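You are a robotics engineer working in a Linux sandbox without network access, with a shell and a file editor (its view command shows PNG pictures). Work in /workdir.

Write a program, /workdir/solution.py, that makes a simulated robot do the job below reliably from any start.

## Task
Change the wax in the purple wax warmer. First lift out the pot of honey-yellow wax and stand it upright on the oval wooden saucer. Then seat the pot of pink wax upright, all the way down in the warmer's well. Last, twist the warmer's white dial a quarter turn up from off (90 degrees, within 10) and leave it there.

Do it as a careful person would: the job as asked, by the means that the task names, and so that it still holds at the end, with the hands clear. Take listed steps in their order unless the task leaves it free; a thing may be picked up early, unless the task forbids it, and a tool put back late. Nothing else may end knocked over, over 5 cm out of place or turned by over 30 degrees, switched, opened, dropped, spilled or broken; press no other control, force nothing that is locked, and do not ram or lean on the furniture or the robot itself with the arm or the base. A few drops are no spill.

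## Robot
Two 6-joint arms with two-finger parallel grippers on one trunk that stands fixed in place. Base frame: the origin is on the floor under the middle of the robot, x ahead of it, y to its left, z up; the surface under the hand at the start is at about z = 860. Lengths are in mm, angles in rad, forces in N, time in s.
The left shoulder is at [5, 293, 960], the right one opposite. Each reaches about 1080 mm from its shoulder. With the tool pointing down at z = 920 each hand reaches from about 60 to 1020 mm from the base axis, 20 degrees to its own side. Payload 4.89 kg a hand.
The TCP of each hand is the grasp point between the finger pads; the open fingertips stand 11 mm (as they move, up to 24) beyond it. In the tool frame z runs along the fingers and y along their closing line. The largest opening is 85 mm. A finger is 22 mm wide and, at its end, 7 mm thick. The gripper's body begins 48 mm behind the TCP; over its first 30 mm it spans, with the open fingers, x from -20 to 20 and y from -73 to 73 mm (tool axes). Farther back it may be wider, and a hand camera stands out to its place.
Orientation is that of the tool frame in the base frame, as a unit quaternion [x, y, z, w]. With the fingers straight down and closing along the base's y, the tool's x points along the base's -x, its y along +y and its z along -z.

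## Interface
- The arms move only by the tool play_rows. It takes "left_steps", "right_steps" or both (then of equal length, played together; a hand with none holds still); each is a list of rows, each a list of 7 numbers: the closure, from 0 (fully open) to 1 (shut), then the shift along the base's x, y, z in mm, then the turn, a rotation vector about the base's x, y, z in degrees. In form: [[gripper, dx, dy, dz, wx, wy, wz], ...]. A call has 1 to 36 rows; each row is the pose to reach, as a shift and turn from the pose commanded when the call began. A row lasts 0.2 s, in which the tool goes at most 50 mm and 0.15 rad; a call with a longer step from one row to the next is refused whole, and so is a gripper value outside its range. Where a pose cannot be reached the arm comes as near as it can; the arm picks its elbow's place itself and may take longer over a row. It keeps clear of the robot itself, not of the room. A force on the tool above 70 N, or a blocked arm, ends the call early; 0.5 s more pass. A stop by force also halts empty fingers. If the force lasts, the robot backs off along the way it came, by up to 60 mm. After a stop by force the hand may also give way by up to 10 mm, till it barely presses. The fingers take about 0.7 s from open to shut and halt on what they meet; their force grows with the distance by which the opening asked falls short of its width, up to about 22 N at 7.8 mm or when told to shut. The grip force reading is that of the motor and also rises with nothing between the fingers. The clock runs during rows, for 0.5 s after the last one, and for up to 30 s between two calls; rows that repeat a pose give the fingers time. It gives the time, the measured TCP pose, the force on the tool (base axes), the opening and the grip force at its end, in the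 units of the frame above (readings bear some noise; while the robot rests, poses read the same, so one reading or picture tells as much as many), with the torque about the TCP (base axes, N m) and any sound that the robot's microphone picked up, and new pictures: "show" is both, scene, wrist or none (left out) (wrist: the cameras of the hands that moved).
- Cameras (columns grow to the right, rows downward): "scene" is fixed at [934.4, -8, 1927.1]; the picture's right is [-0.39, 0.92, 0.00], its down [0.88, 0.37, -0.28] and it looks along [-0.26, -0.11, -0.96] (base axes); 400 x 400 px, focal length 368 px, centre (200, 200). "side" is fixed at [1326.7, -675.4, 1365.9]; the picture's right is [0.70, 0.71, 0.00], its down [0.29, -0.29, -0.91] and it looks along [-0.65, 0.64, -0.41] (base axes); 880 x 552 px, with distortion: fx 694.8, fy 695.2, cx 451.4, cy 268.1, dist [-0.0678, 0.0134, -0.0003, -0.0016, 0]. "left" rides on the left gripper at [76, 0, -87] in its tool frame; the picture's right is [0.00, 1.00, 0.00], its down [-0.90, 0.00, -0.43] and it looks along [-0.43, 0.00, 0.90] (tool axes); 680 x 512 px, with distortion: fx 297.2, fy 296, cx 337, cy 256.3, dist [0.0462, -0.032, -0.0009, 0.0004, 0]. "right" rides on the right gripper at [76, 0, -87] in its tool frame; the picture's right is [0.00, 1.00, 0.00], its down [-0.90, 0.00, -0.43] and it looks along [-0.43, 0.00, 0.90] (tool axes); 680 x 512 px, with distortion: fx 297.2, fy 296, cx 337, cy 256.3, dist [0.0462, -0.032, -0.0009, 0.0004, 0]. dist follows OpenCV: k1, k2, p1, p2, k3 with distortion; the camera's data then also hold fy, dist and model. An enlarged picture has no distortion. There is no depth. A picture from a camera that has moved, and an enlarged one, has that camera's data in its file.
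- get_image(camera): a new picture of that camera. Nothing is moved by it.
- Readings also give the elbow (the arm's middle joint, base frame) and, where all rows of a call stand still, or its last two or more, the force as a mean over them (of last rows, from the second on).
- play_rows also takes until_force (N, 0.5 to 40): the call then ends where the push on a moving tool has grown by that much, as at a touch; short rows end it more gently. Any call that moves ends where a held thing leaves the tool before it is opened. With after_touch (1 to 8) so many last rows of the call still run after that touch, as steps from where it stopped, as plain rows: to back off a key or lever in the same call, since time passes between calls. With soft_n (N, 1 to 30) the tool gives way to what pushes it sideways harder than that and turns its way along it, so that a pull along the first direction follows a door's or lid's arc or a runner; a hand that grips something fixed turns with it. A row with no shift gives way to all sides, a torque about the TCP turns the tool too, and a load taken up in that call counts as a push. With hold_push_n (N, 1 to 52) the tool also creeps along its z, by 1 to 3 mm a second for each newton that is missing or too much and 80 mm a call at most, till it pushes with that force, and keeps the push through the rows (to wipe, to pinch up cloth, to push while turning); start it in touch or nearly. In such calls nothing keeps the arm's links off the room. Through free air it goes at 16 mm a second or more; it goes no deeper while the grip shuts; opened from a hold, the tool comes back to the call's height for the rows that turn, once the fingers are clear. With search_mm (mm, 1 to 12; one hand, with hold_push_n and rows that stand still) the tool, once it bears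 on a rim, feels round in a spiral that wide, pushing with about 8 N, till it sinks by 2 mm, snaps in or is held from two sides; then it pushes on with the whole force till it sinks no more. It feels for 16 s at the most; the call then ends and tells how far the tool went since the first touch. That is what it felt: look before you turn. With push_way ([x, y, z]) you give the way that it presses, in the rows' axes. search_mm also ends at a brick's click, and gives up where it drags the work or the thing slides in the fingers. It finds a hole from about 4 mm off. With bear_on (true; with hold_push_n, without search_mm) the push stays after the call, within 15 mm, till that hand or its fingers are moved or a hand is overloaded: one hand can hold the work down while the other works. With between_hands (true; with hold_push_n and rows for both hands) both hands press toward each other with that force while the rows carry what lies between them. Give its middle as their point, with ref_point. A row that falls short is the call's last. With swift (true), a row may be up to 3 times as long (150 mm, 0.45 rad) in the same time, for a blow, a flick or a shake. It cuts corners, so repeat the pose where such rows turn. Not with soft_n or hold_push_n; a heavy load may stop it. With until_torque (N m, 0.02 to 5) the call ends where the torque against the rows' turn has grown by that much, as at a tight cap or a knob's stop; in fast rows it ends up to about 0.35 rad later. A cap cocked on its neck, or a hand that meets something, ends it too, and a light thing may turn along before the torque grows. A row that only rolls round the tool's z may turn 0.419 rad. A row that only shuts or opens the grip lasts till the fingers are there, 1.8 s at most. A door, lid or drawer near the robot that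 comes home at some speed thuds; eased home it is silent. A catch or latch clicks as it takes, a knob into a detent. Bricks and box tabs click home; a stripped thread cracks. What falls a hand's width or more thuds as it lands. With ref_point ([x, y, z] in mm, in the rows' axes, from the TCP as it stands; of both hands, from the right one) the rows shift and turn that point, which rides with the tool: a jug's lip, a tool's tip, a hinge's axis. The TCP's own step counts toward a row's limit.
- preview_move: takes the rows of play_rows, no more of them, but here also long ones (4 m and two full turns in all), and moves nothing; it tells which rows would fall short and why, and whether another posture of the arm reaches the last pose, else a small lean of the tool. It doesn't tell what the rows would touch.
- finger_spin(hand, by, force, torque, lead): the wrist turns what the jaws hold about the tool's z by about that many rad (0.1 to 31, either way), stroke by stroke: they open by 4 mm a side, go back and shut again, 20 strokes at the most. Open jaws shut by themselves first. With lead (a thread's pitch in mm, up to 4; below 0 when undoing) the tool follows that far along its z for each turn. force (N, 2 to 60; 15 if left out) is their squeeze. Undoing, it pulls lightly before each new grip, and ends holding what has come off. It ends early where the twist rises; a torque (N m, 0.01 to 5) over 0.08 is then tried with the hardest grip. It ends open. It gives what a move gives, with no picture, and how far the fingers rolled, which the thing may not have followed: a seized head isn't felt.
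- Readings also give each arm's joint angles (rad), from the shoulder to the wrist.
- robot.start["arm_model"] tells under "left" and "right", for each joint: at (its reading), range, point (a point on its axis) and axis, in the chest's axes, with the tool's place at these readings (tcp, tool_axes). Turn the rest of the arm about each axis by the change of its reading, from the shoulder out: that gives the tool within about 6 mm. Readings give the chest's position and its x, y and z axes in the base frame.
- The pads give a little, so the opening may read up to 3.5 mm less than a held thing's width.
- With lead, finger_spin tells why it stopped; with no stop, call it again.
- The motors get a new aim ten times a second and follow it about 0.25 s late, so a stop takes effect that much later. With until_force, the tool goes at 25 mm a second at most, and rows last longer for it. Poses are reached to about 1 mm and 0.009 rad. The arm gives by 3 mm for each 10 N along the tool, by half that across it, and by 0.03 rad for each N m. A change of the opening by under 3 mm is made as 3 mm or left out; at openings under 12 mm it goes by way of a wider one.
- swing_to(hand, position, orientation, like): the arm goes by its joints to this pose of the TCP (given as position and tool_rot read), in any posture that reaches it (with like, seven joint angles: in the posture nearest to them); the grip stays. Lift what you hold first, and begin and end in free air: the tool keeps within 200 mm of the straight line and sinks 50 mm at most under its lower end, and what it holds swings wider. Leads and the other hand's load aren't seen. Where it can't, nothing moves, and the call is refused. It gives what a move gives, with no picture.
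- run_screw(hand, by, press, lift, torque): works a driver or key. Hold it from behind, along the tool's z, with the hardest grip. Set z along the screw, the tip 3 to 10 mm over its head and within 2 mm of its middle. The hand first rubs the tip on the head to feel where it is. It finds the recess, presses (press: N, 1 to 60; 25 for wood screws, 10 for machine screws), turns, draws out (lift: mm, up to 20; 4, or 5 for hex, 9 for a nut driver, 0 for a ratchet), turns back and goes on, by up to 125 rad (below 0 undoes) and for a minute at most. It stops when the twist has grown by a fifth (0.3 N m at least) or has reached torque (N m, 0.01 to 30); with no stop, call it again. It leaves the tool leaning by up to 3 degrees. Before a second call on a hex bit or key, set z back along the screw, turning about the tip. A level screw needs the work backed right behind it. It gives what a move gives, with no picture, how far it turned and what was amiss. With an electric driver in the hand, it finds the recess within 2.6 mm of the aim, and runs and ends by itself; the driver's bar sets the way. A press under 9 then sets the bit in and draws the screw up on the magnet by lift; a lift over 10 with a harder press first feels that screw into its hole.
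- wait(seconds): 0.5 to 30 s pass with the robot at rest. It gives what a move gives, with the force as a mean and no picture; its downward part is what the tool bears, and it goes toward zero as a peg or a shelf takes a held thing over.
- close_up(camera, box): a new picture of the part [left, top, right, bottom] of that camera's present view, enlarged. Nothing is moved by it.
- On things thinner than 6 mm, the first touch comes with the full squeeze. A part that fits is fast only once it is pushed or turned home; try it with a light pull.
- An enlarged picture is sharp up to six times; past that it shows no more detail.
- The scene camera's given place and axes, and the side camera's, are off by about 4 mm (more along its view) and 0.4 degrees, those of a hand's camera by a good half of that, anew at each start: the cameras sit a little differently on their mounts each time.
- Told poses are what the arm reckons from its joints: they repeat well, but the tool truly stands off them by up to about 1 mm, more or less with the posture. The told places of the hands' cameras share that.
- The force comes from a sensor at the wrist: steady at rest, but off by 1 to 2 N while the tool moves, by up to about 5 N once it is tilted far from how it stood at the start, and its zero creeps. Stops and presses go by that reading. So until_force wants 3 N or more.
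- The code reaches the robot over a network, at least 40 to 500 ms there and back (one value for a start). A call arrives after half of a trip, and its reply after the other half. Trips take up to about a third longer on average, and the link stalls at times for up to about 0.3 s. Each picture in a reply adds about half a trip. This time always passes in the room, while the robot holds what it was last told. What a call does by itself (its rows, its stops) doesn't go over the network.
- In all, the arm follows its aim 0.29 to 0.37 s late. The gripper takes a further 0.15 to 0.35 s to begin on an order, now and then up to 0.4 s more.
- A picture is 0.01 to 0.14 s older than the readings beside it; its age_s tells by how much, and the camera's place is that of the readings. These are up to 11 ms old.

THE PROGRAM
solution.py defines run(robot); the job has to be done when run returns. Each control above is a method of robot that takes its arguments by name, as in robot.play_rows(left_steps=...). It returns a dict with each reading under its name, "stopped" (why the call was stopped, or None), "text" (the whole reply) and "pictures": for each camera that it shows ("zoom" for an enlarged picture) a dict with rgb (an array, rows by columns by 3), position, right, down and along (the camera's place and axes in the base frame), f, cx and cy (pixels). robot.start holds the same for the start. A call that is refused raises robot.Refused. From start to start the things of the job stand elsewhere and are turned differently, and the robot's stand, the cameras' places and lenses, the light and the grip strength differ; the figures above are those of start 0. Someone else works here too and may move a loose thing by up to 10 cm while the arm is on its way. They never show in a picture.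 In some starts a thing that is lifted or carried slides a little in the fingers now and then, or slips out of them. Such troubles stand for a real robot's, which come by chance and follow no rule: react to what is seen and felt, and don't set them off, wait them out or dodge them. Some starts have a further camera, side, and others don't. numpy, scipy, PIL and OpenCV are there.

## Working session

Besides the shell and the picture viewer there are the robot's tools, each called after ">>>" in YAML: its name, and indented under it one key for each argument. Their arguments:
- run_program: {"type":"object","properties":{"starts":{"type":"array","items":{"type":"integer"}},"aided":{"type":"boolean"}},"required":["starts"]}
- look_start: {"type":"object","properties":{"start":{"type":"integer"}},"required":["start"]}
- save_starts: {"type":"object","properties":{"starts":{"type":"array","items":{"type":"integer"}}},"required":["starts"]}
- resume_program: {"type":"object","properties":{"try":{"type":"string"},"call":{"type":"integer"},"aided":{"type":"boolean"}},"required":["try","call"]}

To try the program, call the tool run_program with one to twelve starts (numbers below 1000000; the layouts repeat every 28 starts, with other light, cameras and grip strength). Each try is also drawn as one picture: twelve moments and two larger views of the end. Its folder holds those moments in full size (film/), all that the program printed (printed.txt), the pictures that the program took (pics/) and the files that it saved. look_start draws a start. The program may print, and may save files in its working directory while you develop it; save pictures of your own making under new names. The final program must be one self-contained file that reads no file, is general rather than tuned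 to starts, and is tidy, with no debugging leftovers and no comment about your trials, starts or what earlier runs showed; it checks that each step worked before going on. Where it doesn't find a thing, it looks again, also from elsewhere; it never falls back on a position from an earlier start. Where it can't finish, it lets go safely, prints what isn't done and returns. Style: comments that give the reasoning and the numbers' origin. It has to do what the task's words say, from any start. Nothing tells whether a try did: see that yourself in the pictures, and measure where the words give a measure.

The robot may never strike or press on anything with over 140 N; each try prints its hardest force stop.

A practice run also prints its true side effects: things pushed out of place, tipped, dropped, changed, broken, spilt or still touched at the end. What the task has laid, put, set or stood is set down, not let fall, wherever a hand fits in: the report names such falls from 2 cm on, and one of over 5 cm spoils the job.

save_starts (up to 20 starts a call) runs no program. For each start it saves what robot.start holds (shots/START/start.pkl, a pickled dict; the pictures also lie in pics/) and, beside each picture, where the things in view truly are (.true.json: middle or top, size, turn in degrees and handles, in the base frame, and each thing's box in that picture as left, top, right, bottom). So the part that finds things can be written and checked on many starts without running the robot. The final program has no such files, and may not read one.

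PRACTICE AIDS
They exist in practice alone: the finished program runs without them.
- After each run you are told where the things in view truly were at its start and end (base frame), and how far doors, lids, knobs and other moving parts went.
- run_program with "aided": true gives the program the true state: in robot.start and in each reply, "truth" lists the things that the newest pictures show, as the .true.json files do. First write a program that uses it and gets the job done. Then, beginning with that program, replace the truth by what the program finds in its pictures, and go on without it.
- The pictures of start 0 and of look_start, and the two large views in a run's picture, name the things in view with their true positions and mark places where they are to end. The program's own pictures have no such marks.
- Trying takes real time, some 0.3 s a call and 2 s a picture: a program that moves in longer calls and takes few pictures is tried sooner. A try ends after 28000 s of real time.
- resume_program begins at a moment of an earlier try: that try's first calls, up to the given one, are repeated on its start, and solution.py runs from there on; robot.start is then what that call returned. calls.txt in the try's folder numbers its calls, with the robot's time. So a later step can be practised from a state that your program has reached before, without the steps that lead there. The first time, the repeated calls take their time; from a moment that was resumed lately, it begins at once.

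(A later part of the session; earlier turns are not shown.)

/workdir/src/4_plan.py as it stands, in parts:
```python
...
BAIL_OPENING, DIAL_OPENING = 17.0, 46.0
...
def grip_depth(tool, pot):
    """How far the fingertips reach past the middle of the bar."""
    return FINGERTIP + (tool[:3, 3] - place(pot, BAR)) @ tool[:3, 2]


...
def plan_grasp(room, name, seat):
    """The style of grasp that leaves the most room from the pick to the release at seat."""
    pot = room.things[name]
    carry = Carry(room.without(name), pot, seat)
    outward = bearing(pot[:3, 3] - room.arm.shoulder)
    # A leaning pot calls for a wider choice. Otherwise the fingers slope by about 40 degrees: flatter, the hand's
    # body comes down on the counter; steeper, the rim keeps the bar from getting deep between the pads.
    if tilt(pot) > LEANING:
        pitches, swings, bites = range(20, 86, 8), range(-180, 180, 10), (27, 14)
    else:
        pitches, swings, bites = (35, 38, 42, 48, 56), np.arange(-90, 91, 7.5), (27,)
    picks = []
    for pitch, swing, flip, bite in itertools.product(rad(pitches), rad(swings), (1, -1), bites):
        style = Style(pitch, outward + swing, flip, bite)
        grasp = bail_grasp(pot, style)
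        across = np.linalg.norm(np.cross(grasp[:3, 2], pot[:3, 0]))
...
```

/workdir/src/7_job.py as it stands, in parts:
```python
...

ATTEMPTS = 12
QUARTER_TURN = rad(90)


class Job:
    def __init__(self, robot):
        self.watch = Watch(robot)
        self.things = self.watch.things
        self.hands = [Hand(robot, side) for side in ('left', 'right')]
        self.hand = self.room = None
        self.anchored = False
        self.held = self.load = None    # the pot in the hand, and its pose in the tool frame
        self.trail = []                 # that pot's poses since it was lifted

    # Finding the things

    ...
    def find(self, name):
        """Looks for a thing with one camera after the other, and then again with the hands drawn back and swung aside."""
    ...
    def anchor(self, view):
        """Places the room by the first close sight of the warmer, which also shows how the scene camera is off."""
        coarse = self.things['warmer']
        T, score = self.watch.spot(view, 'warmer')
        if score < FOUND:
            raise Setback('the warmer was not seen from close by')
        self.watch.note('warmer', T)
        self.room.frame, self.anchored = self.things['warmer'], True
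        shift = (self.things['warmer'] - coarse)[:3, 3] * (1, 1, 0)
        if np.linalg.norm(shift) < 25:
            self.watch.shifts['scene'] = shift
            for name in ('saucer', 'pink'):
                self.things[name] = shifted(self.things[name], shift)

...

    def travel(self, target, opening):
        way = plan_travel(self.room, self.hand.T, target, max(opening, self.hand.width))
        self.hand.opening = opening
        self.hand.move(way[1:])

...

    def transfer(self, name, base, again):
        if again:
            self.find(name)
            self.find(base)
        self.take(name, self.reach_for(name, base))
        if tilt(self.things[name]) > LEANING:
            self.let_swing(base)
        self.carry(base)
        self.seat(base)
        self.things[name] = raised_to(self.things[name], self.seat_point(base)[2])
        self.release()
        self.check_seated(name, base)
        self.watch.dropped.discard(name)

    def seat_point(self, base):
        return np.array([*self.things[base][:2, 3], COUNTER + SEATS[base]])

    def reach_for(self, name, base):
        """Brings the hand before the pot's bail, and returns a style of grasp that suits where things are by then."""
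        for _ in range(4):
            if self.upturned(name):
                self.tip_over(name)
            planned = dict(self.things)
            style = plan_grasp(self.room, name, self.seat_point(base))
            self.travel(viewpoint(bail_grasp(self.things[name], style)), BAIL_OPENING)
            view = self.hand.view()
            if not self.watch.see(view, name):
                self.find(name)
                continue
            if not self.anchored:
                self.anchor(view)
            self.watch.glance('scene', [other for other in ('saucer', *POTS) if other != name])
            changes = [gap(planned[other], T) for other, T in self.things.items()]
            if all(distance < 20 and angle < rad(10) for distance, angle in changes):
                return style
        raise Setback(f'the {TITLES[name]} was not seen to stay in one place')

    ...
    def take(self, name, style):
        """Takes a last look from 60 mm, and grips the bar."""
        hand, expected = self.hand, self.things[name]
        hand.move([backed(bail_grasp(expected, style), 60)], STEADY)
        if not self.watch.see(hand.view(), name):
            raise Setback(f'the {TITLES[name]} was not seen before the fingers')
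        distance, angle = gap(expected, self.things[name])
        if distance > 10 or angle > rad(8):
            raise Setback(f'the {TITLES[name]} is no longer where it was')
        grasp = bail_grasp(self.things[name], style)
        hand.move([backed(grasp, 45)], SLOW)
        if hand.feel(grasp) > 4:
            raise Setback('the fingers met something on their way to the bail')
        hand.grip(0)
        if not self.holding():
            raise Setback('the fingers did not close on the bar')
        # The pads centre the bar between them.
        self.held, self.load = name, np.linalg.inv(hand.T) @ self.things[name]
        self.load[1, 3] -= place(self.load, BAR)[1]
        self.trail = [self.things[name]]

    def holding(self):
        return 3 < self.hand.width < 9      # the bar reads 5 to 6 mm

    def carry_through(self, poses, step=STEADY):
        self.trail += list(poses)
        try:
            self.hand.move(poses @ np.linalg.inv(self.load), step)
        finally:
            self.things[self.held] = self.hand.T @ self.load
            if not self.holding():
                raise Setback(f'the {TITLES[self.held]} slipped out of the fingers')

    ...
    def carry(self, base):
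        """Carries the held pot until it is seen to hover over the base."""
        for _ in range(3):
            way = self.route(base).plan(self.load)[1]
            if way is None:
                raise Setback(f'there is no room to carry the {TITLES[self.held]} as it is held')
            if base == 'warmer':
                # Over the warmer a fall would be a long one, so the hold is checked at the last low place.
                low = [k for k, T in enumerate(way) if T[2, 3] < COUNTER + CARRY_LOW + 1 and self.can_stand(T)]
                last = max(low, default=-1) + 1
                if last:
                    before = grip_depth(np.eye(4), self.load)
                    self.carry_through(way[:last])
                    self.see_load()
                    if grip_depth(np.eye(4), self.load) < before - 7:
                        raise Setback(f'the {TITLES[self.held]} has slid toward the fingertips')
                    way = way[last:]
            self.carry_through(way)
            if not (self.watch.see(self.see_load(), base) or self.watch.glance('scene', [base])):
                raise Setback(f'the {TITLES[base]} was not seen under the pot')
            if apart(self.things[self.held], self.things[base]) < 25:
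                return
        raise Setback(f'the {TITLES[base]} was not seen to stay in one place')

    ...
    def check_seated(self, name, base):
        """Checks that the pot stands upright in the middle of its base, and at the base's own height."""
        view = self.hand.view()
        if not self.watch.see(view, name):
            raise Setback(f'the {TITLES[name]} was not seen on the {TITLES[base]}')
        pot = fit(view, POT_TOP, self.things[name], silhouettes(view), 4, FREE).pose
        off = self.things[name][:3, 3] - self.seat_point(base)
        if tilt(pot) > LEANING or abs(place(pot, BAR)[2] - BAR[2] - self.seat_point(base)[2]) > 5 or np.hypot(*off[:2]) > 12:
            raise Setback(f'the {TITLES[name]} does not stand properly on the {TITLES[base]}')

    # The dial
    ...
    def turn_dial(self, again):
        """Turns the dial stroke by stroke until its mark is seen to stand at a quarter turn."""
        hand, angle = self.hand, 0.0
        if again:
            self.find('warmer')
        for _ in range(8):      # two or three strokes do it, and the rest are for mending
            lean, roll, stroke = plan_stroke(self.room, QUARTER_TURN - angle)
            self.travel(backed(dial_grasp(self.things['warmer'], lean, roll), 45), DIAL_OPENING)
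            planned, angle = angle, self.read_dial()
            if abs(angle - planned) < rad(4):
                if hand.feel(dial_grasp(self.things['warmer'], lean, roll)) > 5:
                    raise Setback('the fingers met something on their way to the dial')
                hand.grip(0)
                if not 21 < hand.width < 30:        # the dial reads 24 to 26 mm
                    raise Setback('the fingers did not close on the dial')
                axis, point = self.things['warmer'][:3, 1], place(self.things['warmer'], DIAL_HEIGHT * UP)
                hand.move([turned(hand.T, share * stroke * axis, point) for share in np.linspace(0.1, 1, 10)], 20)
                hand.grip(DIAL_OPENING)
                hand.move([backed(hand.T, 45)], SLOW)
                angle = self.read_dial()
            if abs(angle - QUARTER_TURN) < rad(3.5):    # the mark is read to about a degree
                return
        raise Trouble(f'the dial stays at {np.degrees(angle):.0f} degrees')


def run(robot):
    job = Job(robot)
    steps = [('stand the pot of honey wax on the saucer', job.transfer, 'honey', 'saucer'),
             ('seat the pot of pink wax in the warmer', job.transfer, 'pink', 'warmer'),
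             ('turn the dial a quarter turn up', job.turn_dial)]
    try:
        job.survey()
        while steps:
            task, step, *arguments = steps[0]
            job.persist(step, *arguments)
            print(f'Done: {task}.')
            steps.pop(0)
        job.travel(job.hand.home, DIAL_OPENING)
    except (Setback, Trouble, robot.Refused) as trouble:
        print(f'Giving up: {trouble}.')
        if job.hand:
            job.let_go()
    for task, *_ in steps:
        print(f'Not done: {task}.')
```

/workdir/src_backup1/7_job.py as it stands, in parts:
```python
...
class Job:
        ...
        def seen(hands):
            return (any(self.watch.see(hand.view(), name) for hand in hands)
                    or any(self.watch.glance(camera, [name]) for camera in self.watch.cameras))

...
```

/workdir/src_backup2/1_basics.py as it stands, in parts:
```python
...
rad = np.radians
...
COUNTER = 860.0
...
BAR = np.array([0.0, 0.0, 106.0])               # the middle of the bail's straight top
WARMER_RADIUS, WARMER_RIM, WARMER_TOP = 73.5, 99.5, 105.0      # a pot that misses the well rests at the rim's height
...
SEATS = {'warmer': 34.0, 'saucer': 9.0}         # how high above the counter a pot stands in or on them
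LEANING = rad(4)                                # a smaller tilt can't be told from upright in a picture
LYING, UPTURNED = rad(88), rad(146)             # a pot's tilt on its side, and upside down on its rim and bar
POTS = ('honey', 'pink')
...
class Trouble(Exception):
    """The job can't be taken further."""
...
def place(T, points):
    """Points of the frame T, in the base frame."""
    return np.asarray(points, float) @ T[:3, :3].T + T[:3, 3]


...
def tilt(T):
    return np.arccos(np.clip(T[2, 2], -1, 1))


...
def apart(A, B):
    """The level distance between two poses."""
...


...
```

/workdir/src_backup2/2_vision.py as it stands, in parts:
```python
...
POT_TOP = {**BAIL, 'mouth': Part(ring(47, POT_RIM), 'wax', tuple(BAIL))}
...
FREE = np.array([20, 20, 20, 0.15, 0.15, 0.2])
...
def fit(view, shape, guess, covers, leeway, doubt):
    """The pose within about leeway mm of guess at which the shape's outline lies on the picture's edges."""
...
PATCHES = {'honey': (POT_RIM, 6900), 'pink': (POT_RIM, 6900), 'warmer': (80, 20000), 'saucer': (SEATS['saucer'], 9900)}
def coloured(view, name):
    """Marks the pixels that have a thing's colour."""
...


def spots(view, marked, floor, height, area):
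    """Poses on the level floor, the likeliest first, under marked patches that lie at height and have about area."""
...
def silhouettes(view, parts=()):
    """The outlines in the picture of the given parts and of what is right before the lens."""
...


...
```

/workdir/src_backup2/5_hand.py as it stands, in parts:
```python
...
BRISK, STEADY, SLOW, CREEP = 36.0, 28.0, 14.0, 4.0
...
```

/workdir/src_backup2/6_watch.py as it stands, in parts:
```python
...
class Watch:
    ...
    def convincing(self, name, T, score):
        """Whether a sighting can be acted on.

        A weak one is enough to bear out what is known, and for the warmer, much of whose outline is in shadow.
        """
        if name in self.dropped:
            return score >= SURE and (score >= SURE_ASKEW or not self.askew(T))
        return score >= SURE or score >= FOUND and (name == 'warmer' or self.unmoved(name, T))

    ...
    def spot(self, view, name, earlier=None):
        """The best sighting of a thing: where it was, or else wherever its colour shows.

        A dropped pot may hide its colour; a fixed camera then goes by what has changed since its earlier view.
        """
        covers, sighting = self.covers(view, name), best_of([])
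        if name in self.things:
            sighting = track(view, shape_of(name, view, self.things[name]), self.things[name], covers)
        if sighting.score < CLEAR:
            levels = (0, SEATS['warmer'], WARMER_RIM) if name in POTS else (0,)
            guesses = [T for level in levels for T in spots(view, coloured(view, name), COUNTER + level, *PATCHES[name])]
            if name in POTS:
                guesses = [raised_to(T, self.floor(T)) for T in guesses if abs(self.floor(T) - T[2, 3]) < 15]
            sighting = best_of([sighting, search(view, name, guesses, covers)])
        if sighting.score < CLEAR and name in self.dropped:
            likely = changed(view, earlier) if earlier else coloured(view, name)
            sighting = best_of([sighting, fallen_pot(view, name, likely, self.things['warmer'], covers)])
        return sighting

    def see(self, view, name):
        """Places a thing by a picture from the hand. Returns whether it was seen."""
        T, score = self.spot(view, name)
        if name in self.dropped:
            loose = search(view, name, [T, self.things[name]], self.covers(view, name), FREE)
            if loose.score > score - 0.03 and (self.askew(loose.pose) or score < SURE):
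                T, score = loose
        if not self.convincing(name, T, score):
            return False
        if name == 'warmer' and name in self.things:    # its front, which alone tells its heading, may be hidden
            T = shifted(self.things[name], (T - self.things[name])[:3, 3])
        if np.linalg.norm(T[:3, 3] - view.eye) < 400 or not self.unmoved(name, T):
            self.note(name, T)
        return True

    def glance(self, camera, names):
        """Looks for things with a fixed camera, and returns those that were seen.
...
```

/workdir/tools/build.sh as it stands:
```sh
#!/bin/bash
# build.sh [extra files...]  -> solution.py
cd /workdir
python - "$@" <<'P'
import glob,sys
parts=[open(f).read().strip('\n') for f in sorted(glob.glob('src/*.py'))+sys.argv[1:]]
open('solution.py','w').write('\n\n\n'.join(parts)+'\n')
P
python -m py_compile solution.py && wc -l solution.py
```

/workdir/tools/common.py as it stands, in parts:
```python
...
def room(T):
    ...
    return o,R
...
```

>>> resume_program:
  try: "013_start81"
  call: 19
  aided: true

```text
start 81: the program ran to its end; ended at 182 s after 69 calls; force stops 0; side effects: none; picture: runs/018_start81/film.png
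truly, at the start (base frame, mm): honey wax pot middle [1032.0, -113.0, 948.0], turned -45.0 degrees; soap saucer middle [535.0, -215.0, 864.0], turned -149.0 degrees; rose wax pot middle [853.0, -479.0, 915.0], turned 21.0 degrees; wax warmer well top [1032.0, -113.0, 894.0], turned -45.0 degrees; wax warmer dial middle [966.0, -180.0, 898.0], turned to 0.0 degrees (shut 0.0, open 180.0); skin care fridge door middle [620.0, 138.0, 991.0], turned to 0.0 degrees (shut 0.0, open 110.0); clay mask jar cap middle [601.0, -7.0, 902.0], turned -45.0 degrees; jade face stone middle [535.0, 61.0, 864.0], turned -30.0 degrees; clay mask jar middle [601.0, -7.0, 882.0], turned -45.0 degrees; eye gel jar middle [672.0, 247.0, 1010.0], turned -45.0 degrees; serum bottle middle [728.0, 191.0, 1030.0], turned -45.0 degrees; skin care fridge middle [704.0, 223.0, 995.0], turned -45.0 degrees
truly, at the end (base frame, mm): honey wax pot middle [535.0, -214.0, 924.0], turned -78.0 degrees; soap saucer middle [535.0, -215.0, 864.0], turned -149.0 degrees; rose wax pot middle [1033.0, -114.0, 949.0], turned 112.0 degrees; wax warmer well top [1032.0, -114.0, 894.0], turned -45.0 degrees; wax warmer dial middle [966.0, -181.0, 898.0], turned to 89.9 degrees (shut 0.0, open 180.0); skin care fridge door middle [620.0, 138.0, 991.0], turned to 0.0 degrees (shut 0.0, open 110.0); clay mask jar cap middle [601.0, -7.0, 902.0], turned -45.0 degrees; jade face stone middle [535.0, 61.0, 864.0], turned -30.0 degrees; clay mask jar middle [601.0, -7.0, 882.0], turned -45.0 degrees; eye gel jar middle [672.0, 247.0, 1010.0], turned -45.0 degrees; serum bottle middle [728.0, 191.0, 1030.0], turned -45.0 degrees; skin care fridge middle [704.0, 223.0, 995.0], turned -45.0 degrees
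truly, parts that move: wax warmer dial turns from 0 (shut) to 180 (open) degrees: 0 at the start, 0 to 89.9 on the way, 89.9 at the end; skin care fridge door turns from 0 (shut) to 110 (open) degrees: 0 at the start, 0 to 0 on the way, 0 at the end; facial steamer nozzle turns from -25 (shut) to 20 (open) degrees: 0.2 at the start, 0.2 to 0.2 on the way, 0.2 at the end; facial steamer switch turns from -11 (shut) to 11 (open) degrees: -11 at the start, -11 to -11 on the way, -11 at the end; make-up chest top drawer slides from 0 (shut) to 540 (open) mm: 0 at the start, 0 to 0 on the way, 0 at the end; night mask tube flip top turns from 0 (shut) to 150 (open) degrees: -0 at the start, -0 to -0 on the way, -0 at the end
Done: stand the pot of honey wax on the saucer.
Done: seat the pot of pink wax in the warmer.
Done: turn the dial a quarter turn up.
```

```bash
cd /workdir; cp -r src src_backup2; tools/build.sh; awk 'length>120{print FILENAME":"FNR": "length": "$0}' src/*.py; python -m pyflakes solution.py 2>&1 | head; grep -n "0\.3\b\|0\.4\b" src/4_plan.py src/6_watch.py src/7_job.py; python - <<'E'
import ast,re
s=open('/workdir/solution.py').read(); t=ast.parse(s)
names=set()
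for n in ast.walk(t):
    if isinstance(n,(ast.FunctionDef,ast.ClassDef)): names.add(n.name)
for n in t.body:
    if isinstance(n,ast.Assign):
        for x in ast.walk(n.targets[0]):
            if isinstance(x,ast.Name): names.add(x.id)
print([n for n in names if len(re.findall(r'\b%s\b'%n,s))<2])
E
```

```text
1404 solution.py
src/4_plan.py:13: 121:     """The tool pose with the middle of the bar as deep between the pads as it goes with the fingertips above the rim."""
src/4_plan.py:163: 123:     """Lean, first roll and angle of a stroke that turns the dial by wanted, or by the largest part of it that has room."""
src/6_watch.py:69: 121:             guesses = [T for level in levels for T in spots(view, coloured(view, name), COUNTER + level, *PATCHES[name])]
src/7_job.py:31: 122:         """Looks for a thing with one camera after the other, and then again with the hands drawn back and swung aside."""
src/7_job.py:278: 125:         if tilt(pot) > LEANING or abs(place(pot, BAR)[2] - BAR[2] - self.seat_point(base)[2]) > 5 or np.hypot(*off[:2]) > 12:
python3.13: No module named pyflakes
src/4_plan.py:120:    if order and tilt(pot) > LYING - 0.3:     # it can at least be stood up, and then be taken anew
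['run']
```

```bash
cd /workdir; python - <<'E'
def sub(p,a,b):
    s=open(p).read(); assert s.count(a)==1,(p,a,s.count(a)); open(p,'w').write(s.replace(a,b))
B,V,R,W,J,P,H='src/1_basics.py','src/2_vision.py','src/3_room.py','src/6_watch.py','src/7_job.py','src/4_plan.py','src/5_hand.py'
sub(P,'"""The tool pose with the middle of the bar as deep between the pads as it goes with the fingertips above the rim."""',
      '"""The tool pose that has the bar as deep between the pads as it goes with the fingertips above the rim."""')
sub(P,'"""Lean, first roll and angle of a stroke that turns the dial by wanted, or by the largest part of it that has room."""',
      '"""Lean, first roll and angle of the next of the equal strokes that turn the dial by wanted."""')
sub(P,'''    # A leaning pot calls for a wider choice. Otherwise the fingers slope by about 40 degrees: flatter, the hand's
    # body comes down on the counter; steeper, the rim keeps the bar from getting deep between the pads.
''','''    # A leaning pot calls for a wider choice. Otherwise the fingers slope by about 40 degrees: flatter, the lower
    # finger's linkage meets the near rim; steeper, the rim's height keeps the bar from getting deep between the pads.
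''')
sub(P,"    if order and tilt(pot) > LYING - 0.3:     # it can at least be stood up, and then be taken anew",
      "    if order and tilt(pot) > rad(70):       # a lying pot can at least be stood up, and then be taken anew")
sub(W,'''            levels = (0, SEATS['warmer'], WARMER_RIM) if name in POTS else (0,)
            guesses = [T for level in levels for T in spots(view, coloured(view, name), COUNTER + level, *PATCHES[name])]
''','''            levels, marked = (0, SEATS['warmer'], WARMER_RIM) if name in POTS else (0,), coloured(view, name)
            guesses = [T for level in levels for T in spots(view, marked, COUNTER + level, *PATCHES[name])]
''')
sub(W,'''        """Places a thing by a picture from the hand. Returns whether it was seen."""
''','''        """Places a thing by a picture from the hand. Returns whether it was seen.

        From more than 400 mm a pixel is over a millimetre wide, so such a picture doesn't better a known place.
        """
''')
sub(W,'''        if name in self.dropped:
            loose =''','''        if name in self.dropped:    # it may stand a little askew, which an upright fit would hide
            loose =''')
sub(J,'"""Looks for a thing with one camera after the other, and then again with the hands drawn back and swung aside."""',
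      '"""Looks for a thing with one camera after the other, then again with the hands drawn back and swung aside."""')
sub(J,'''        pot = fit(view, POT_TOP, self.things[name], silhouettes(view), 4, FREE).pose
        off = self.things[name][:3, 3] - self.seat_point(base)
        if tilt(pot) > LEANING or abs(place(pot, BAR)[2] - BAR[2] - self.seat_point(base)[2]) > 5 or np.hypot(*off[:2]) > 12:
''','''        pot = fit(view, POT_TOP, self.things[name], silhouettes(view), 4, FREE).pose
        too_high = (place(pot, BAR) - BAR - self.seat_point(base))[2]
        # One picture gives the height to a few mm. A quarter of its radius off the middle, a pot still stands firm.
        if tilt(pot) > LEANING or abs(too_high) > 5 or apart(self.things[name], self.things[base]) > 12:
''')
sub(J,'''        self.room.frame, self.anchored = self.things['warmer'], True
        shift = (self.things['warmer'] - coarse)[:3, 3] * (1, 1, 0)
        if np.linalg.norm(shift) < 25:
            self.watch.shifts['scene'] = shift
''','''        self.anchored = True
        shift = (self.things['warmer'] - coarse)[:3, 3] * (1, 1, 0)
        if np.linalg.norm(shift) < 25:      # more than that is no error of the camera: the warmer has been moved
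            self.room.frame, self.watch.shifts['scene'] = self.things['warmer'], shift
''')
sub(J,'''            if not self.watch.see(view, name):
                self.find(name)
                continue
            if not self.anchored:
                self.anchor(view)
''','''            if not self.anchored:
                self.anchor(view)
            if not self.watch.see(view, name):
                self.find(name)
                continue
''')
sub(J,"return 3 < self.hand.width < 9      # the bar reads 5 to 6 mm","return 3 < self.hand.width < 9      # the bar is 6 mm thick, and the pads give a little")
sub(J,"if not 21 < hand.width < 30:        # the dial reads 24 to 26 mm","if not 21 < hand.width < 30:        # the dial tapers from 27 to 24 mm, and the pads give a little")
sub(J,"# the mark is read to about a degree","# well within the 10 allowed, as a reading is good to a degree or two")
sub(J,'''        raise Trouble(f'the dial stays at {np.degrees(angle):.0f} degrees')
''','''        raise Trouble(f'the dial stays at {np.degrees(angle):.0f} degrees')

    def finish(self, again):
        """Takes the hand clear of the work, and puts back a pot that has been moved in the meantime."""
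        self.travel(self.hand.home, DIAL_OPENING)
        self.watch.glance('scene', ['saucer', *POTS])
        for name, base in (('honey', 'saucer'), ('pink', 'warmer')):
            if apart(self.things[name], self.things[base]) > 25:
                self.transfer(name, base, again)
                self.travel(self.hand.home, DIAL_OPENING)
''')
sub(J,'''             ('turn the dial a quarter turn up', job.turn_dial)]
''','''             ('turn the dial a quarter turn up', job.turn_dial),
             ('leave both pots in their places, with the hands clear', job.finish)]
''')
sub(J,'''            steps.pop(0)
        job.travel(job.hand.home, DIAL_OPENING)
''','''            steps.pop(0)
''')
sub(J,'''ATTEMPTS = 12
''','''ATTEMPTS = 12       # for each step; standing up a pot that has fallen over can take several
''')
sub(J,'''    def transfer(self, name, base, again):
''','''    def transfer(self, name, base, again):
        """Takes a pot from wherever it is, and stands it on the saucer or in the warmer."""
''')
sub(J,'''    def travel(self, target, opening):
''','''    def travel(self, target, opening):
        """Takes the empty hand to target, around whatever is in its way."""
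''')
sub(J,'''    def carry_through(self, poses, step=STEADY):
''','''    def carry_through(self, poses, step=STEADY):
        """Moves the held pot through the poses, and checks that it is still in the fingers."""
''')
sub(J,'''class Job:
    def __init__''','''class Job:
    """The steps of the job. Each one checks its own outcome, and raises a Setback where that is wrong."""

    def __init__''')
sub(J,'''        if distance > 10 or angle > rad(8):
''','''        if distance > 10 or angle > rad(8):     # more than the grasp was planned to have room for
''')
sub(J,'''                    if grip_depth(np.eye(4), self.load) < before - 7:
''','''                    if grip_depth(np.eye(4), self.load) < before - 7:       # a quarter of a full bite
''')
E
tools/build.sh; awk 'length>120{print FILENAME":"FNR": "length": "$0}' src/*.py; sed -n '/^# -* the job/,$p' solution.py
```

```text
1422 solution.py
src/7_job.py:319: 125:             if abs(angle - QUARTER_TURN) < rad(3.5):    # well within the 10 allowed, as a reading is good to a degree or two
# ----------------------------------------------------------------------------------------------------- the job

ATTEMPTS = 12       # for each step; standing up a pot that has fallen over can take several
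QUARTER_TURN = rad(90)


class Job:
    """The steps of the job. Each one checks its own outcome, and raises a Setback where that is wrong."""

    def __init__(self, robot):
        self.watch = Watch(robot)
        self.things = self.watch.things
        self.hands = [Hand(robot, side) for side in ('left', 'right')]
        self.hand = self.room = None
        self.anchored = False
        self.held = self.load = None    # the pot in the hand, and its pose in the tool frame
        self.trail = []                 # that pot's poses since it was lifted

    # Finding the things

    def survey(self):
        """Finds all the things, and gives the job to the arm that is nearer to the warmer."""
        names = ['warmer', 'saucer', *POTS]
        seen = self.watch.glance('scene', names)
        for name in names:
            if name not in seen:
                self.find(name)
        self.hand, idle = sorted(self.hands, key=lambda hand: np.linalg.norm(
            hand.arm.shoulder - self.things['warmer'][:3, 3]))
        self.room = Room(self.things, self.hand.arm, idle.arm, idle.T)

    def find(self, name):
        """Looks for a thing with one camera after the other, then again with the hands drawn back and swung aside."""
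        def glanced():
            return any(self.watch.glance(camera, [name]) for camera in self.watch.cameras)

        hands = [self.hand] if self.hand else self.hands
        if any(self.watch.see(hand.view(), name) for hand in hands):
            return
        if name not in self.watch.dropped and glanced():    # a dropped pot is told by changes, so the arm must leave
            return
        if self.hand:
            self.travel(self.hand.home, BAIL_OPENING)
        for hand, swing in itertools.product(hands, rad([0, -35, 35])):
            hand.move([turned(shifted(hand.home, (-70, 0, 0)), swing * UP, hand.home[:3, 3])])
            found = glanced() or self.watch.see(hand.view(), name)
            hand.move([hand.home])
            if found:
                return
        raise Trouble(f'the {TITLES[name]} is nowhere to be seen')

    def anchor(self, view):
        """Places the room by the first close sight of the warmer, which also shows how the scene camera is off."""
        coarse = self.things['warmer']
        T, score = self.watch.spot(view, 'warmer')
        if score < FOUND:
            raise Setback('the warmer was not seen from close by')
        self.watch.note('warmer', T)
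        self.anchored = True
        shift = (self.things['warmer'] - coarse)[:3, 3] * (1, 1, 0)
        if np.linalg.norm(shift) < 25:      # more than that is no error of the camera: the warmer has been moved
            self.room.frame, self.watch.shifts['scene'] = self.things['warmer'], shift
            for name in ('saucer', 'pink'):
                self.things[name] = shifted(self.things[name], shift)

    # Moves that all steps share

    def travel(self, target, opening):
        """Takes the empty hand to target, around whatever is in its way."""
        way = plan_travel(self.room, self.hand.T, target, max(opening, self.hand.width))
        self.hand.opening = opening
        self.hand.move(way[1:])

    def release(self):
        """Opens the fingers, if they are shut, and draws them back as far as there is room."""
        hand = self.hand
        if hand.opening == 0:
            hand.grip(max(BAIL_OPENING, hand.width + 11))
        self.held = None
        way = approach(hand.T)[::-1]
        margins = self.room.without(*POTS).margin(way, hand.opening, 'dial')
        free = np.logical_and.accumulate(margins >= min(margins[0], LEAST))
        hand.follow(way[:free.sum()], SLOW)

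    def let_go(self):
        """Sets a held pot down at the last place on its way where it can stand, and draws the hand back."""
        if self.held and self.holding():
            here = int(np.argmin([gap(T, self.things[self.held])[0] for T in self.trail]))
            way = []
            for T in self.trail[here::-1]:
                way.append(T @ np.linalg.inv(self.load))
                if self.can_stand(T):
                    break
            self.hand.follow(way, SLOW)
            self.lower(COUNTER)
        if self.held:
            pot = self.hand.T @ self.load
            self.things[self.held] = raised_to(righted(pot, BAR), self.watch.floor(pot))
            self.watch.dropped.add(self.held)
        self.release()

    def persist(self, step, *arguments):
        """Tries a step until it has worked."""
        for attempt in range(ATTEMPTS):
            try:
                return step(*arguments, again=attempt > 0)
            except Setback as setback:
                print(f'Trying again: {setback}.')
                self.let_go()
        raise Trouble(f'it went wrong {ATTEMPTS} times')

    # Moving a pot

    def transfer(self, name, base, again):
        """Takes a pot from wherever it is, and stands it on the saucer or in the warmer."""
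        if again:
            self.find(name)
            self.find(base)
        self.take(name, self.reach_for(name, base))
        if tilt(self.things[name]) > LEANING:
            self.let_swing(base)
        self.carry(base)
        self.seat(base)
        self.things[name] = raised_to(self.things[name], self.seat_point(base)[2])
        self.release()
        self.check_seated(name, base)
        self.watch.dropped.discard(name)

    def seat_point(self, base):
        return np.array([*self.things[base][:2, 3], COUNTER + SEATS[base]])

    def reach_for(self, name, base):
        """Brings the hand before the pot's bail, and returns a style of grasp that suits where things are by then."""
        for _ in range(4):
            if self.upturned(name):
                self.tip_over(name)
            planned = dict(self.things)
            style = plan_grasp(self.room, name, self.seat_point(base))
            self.travel(viewpoint(bail_grasp(self.things[name], style)), BAIL_OPENING)
            view = self.hand.view()
            if not self.anchored:
                self.anchor(view)
            if not self.watch.see(view, name):
                self.find(name)
                continue
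            self.watch.glance('scene', [other for other in ('saucer', *POTS) if other != name])
            changes = [gap(planned[other], T) for other, T in self.things.items()]
            if all(distance < 20 and angle < rad(10) for distance, angle in changes):
                return style
        raise Setback(f'the {TITLES[name]} was not seen to stay in one place')

    def upturned(self, name):
        return tilt(self.things[name]) > (LYING + UPTURNED) / 2

    def tip_over(self, name):
        """Lays a pot that has landed upside down on its side, where its bail can be got at."""
        start, end = plan_nudge(self.room, name)
        self.travel(backed(start, 80), BAIL_OPENING)
        self.hand.grip(0)
        if self.hand.feel(start) < 4:
            self.hand.feel(end, NUDGE)
        self.hand.move([shifted(self.hand.T, 50 * UP)], SLOW)       # drawn back, the fingers could drag it along
        self.travel(self.hand.home, BAIL_OPENING)
        self.find(name)
        if self.upturned(name):
            raise Setback(f'the {TITLES[name]} is still upside down')

    def take(self, name, style):
        """Takes a last look from 60 mm, and grips the bar."""
        hand, expected = self.hand, self.things[name]
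        hand.move([backed(bail_grasp(expected, style), 60)], STEADY)
        if not self.watch.see(hand.view(), name):
            raise Setback(f'the {TITLES[name]} was not seen before the fingers')
        distance, angle = gap(expected, self.things[name])
        if distance > 10 or angle > rad(8):     # more than the grasp was planned to have room for
            raise Setback(f'the {TITLES[name]} is no longer where it was')
        grasp = bail_grasp(self.things[name], style)
        hand.move([backed(grasp, 45)], SLOW)
        if hand.feel(grasp) > 4:
            raise Setback('the fingers met something on their way to the bail')
        hand.grip(0)
        if not self.holding():
            raise Setback('the fingers did not close on the bar')
        # The pads centre the bar between them.
        self.held, self.load = name, np.linalg.inv(hand.T) @ self.things[name]
        self.load[1, 3] -= place(self.load, BAR)[1]
        self.trail = [self.things[name]]

    def holding(self):
        return 3 < self.hand.width < 9      # the bar is 6 mm thick, and the pads give a little

    def carry_through(self, poses, step=STEADY):
        """Moves the held pot through the poses, and checks that it is still in the fingers."""
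        self.trail += list(poses)
        try:
            self.hand.move(poses @ np.linalg.inv(self.load), step)
        finally:
            self.things[self.held] = self.hand.T @ self.load
            if not self.holding():
                raise Setback(f'the {TITLES[self.held]} slipped out of the fingers')

    def see_load(self):
        """Sees how the pot hangs in the hand by now, and returns the view."""
        view = self.hand.view()
        if not self.watch.see_held(view, self.held, self.hand.T):
            raise Setback(f'the {TITLES[self.held]} was not seen in the hand')
        self.load = np.linalg.inv(self.hand.T) @ self.things[self.held]
        return view

    def let_swing(self, base):
        """Lifts a pot that leans or lies, and sees how far it has swung upright."""
        pot = self.things[self.held]
        self.trail = []     # there is no way back into the pose that it had
        self.carry_through([shifted(pot, self.route(base).lift)], SLOW)
        self.see_load()
        self.trail = [self.things[self.held]]

    def route(self, base):
        return Carry(self.room.without(self.held), self.things[self.held], self.seat_point(base))

    def can_stand(self, T):
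        """Whether the held pot could be set down on the counter under the pose T, with room for the hand."""
        room, down = self.room.without(self.held), raised_to(T, COUNTER)
        return (room.carry_height(down[None, :3, 3])[0] == CARRY_LOW and not room.near_edge(down[:3, 3])
                and apart(T, self.things['saucer']) > 120 and tilt(T) < LEANING
                and room.margin(approach(down @ np.linalg.inv(self.load)), BAIL_OPENING).min() > LEAST)

    def carry(self, base):
        """Carries the held pot until it is seen to hover over the base."""
        for _ in range(3):
            way = self.route(base).plan(self.load)[1]
            if way is None:
                raise Setback(f'there is no room to carry the {TITLES[self.held]} as it is held')
            if base == 'warmer':
                # Over the warmer a fall would be a long one, so the hold is checked at the last low place.
                low = [k for k, T in enumerate(way) if T[2, 3] < COUNTER + CARRY_LOW + 1 and self.can_stand(T)]
                last = max(low, default=-1) + 1
                if last:
                    before = grip_depth(np.eye(4), self.load)
                    self.carry_through(way[:last])
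                    self.see_load()
                    if grip_depth(np.eye(4), self.load) < before - 7:       # a quarter of a full bite
                        raise Setback(f'the {TITLES[self.held]} has slid toward the fingertips')
                    way = way[last:]
            self.carry_through(way)
            if not (self.watch.see(self.see_load(), base) or self.watch.glance('scene', [base])):
                raise Setback(f'the {TITLES[base]} was not seen under the pot')
            if apart(self.things[self.held], self.things[base]) < 25:
                return
        raise Setback(f'the {TITLES[base]} was not seen to stay in one place')

    def lower(self, floor):
        """Lowers the held pot until it bears on something. Returns how far that is above the height floor."""
        pot = self.hand.T @ self.load
        self.hand.feel(shifted(self.hand.T, (floor - 8 - pot[2, 3]) * UP))
        self.things[self.held] = self.hand.T @ self.load
        return self.things[self.held][2, 3] - floor

    def seat(self, base):
        """Centres the hovering pot over the base, and lowers it on to it."""
        for _ in range(3):
            pot = self.things[self.held]
            hover = standing(*self.seat_point(base)[:2], pot[2, 3], bearing(pot[:3, 0]))
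            # 20 mm of the way down are kept for feeling, in case the pot slides just now.
            top = WARMER_TOP if base == 'warmer' else SEATS[base]
            self.carry_through(np.array([hover, raised_to(hover, min(hover[2, 3], COUNTER + top + 20))]), SLOW)
            short = self.lower(self.seat_point(base)[2])
            if not self.holding():
                raise Setback(f'the {TITLES[self.held]} slipped out of the fingers')
            if short < 25:      # a slide in the fingers accounts for that much; on the warmer's rim it would be 65
                return
            self.carry_through(hover[None], SLOW)
            self.watch.see(self.see_load(), base)
        raise Setback(f'the {TITLES[self.held]} does not go down')

    def check_seated(self, name, base):
        """Checks that the pot stands upright in the middle of its base, and at the base's own height."""
        view = self.hand.view()
        if not self.watch.see(view, name):
            raise Setback(f'the {TITLES[name]} was not seen on the {TITLES[base]}')
        pot = fit(view, POT_TOP, self.things[name], silhouettes(view), 4, FREE).pose
        too_high = (place(pot, BAR) - BAR - self.seat_point(base))[2]
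        # One picture gives the height to a few mm. A quarter of its radius off the middle, a pot still stands firm.
        if tilt(pot) > LEANING or abs(too_high) > 5 or apart(self.things[name], self.things[base]) > 12:
            raise Setback(f'the {TITLES[name]} does not stand properly on the {TITLES[base]}')

    # The dial

    def read_dial(self):
        """Places the warmer anew by its front, and returns the angle of the dial's mark."""
        view = self.hand.view()
        warmer, score = track(view, WARMER_FRONT, self.things['warmer'], self.watch.covers(view, 'warmer'))
        angle = dial_reading(view, warmer) if score >= FOUND else None
        if angle is None:
            raise Setback("the dial's mark was not seen")
        self.watch.note('warmer', warmer)
        return angle

    def turn_dial(self, again):
        """Turns the dial stroke by stroke until its mark is seen to stand at a quarter turn."""
        hand, angle = self.hand, 0.0
        if again:
            self.find('warmer')
        for _ in range(8):      # two or three strokes do it, and the rest are for mending
            lean, roll, stroke = plan_stroke(self.room, QUARTER_TURN - angle)
            self.travel(backed(dial_grasp(self.things['warmer'], lean, roll), 45), DIAL_OPENING)
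            planned, angle = angle, self.read_dial()
            if abs(angle - planned) < rad(4):
                if hand.feel(dial_grasp(self.things['warmer'], lean, roll)) > 5:
                    raise Setback('the fingers met something on their way to the dial')
                hand.grip(0)
                if not 21 < hand.width < 30:        # the dial tapers from 27 to 24 mm, and the pads give a little
                    raise Setback('the fingers did not close on the dial')
                axis, point = self.things['warmer'][:3, 1], place(self.things['warmer'], DIAL_HEIGHT * UP)
                hand.move([turned(hand.T, share * stroke * axis, point) for share in np.linspace(0.1, 1, 10)], 20)
                hand.grip(DIAL_OPENING)
                hand.move([backed(hand.T, 45)], SLOW)
                angle = self.read_dial()
            if abs(angle - QUARTER_TURN) < rad(3.5):    # well within the 10 allowed, as a reading is good to a degree or two
                return
        raise Trouble(f'the dial stays at {np.degrees(angle):.0f} degrees')

    def finish(self, again):
        """Takes the hand clear of the work, and puts back a pot that has been moved in the meantime."""
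        self.travel(self.hand.home, DIAL_OPENING)
        self.watch.glance('scene', ['saucer', *POTS])
        for name, base in (('honey', 'saucer'), ('pink', 'warmer')):
            if apart(self.things[name], self.things[base]) > 25:
                self.transfer(name, base, again)
                self.travel(self.hand.home, DIAL_OPENING)


def run(robot):
    job = Job(robot)
    steps = [('stand the pot of honey wax on the saucer', job.transfer, 'honey', 'saucer'),
             ('seat the pot of pink wax in the warmer', job.transfer, 'pink', 'warmer'),
             ('turn the dial a quarter turn up', job.turn_dial),
             ('leave both pots in their places, with the hands clear', job.finish)]
    try:
        job.survey()
        while steps:
            task, step, *arguments = steps[0]
            job.persist(step, *arguments)
            print(f'Done: {task}.')
            steps.pop(0)
    except (Setback, Trouble, robot.Refused) as trouble:
        print(f'Giving up: {trouble}.')
        if job.hand:
            job.let_go()
    for task, *_ in steps:
        print(f'Not done: {task}.')
```

```bash
cd /workdir; python - <<'E'
p='src/7_job.py'; s=open(p).read()
s=s.replace("# well within the 10 allowed, as a reading is good to a degree or two","# 10 are allowed, and a reading may be off by 2")
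open(p,'w').write(s)
E
tools/build.sh; awk 'length>120' solution.py; grep -n "dev only\|open(\|_log\|truth" solution.py; md5sum solution.py
```

```text
1422 solution.py
d5eb98f6830e744eb239f0a06b12f495  solution.py
```

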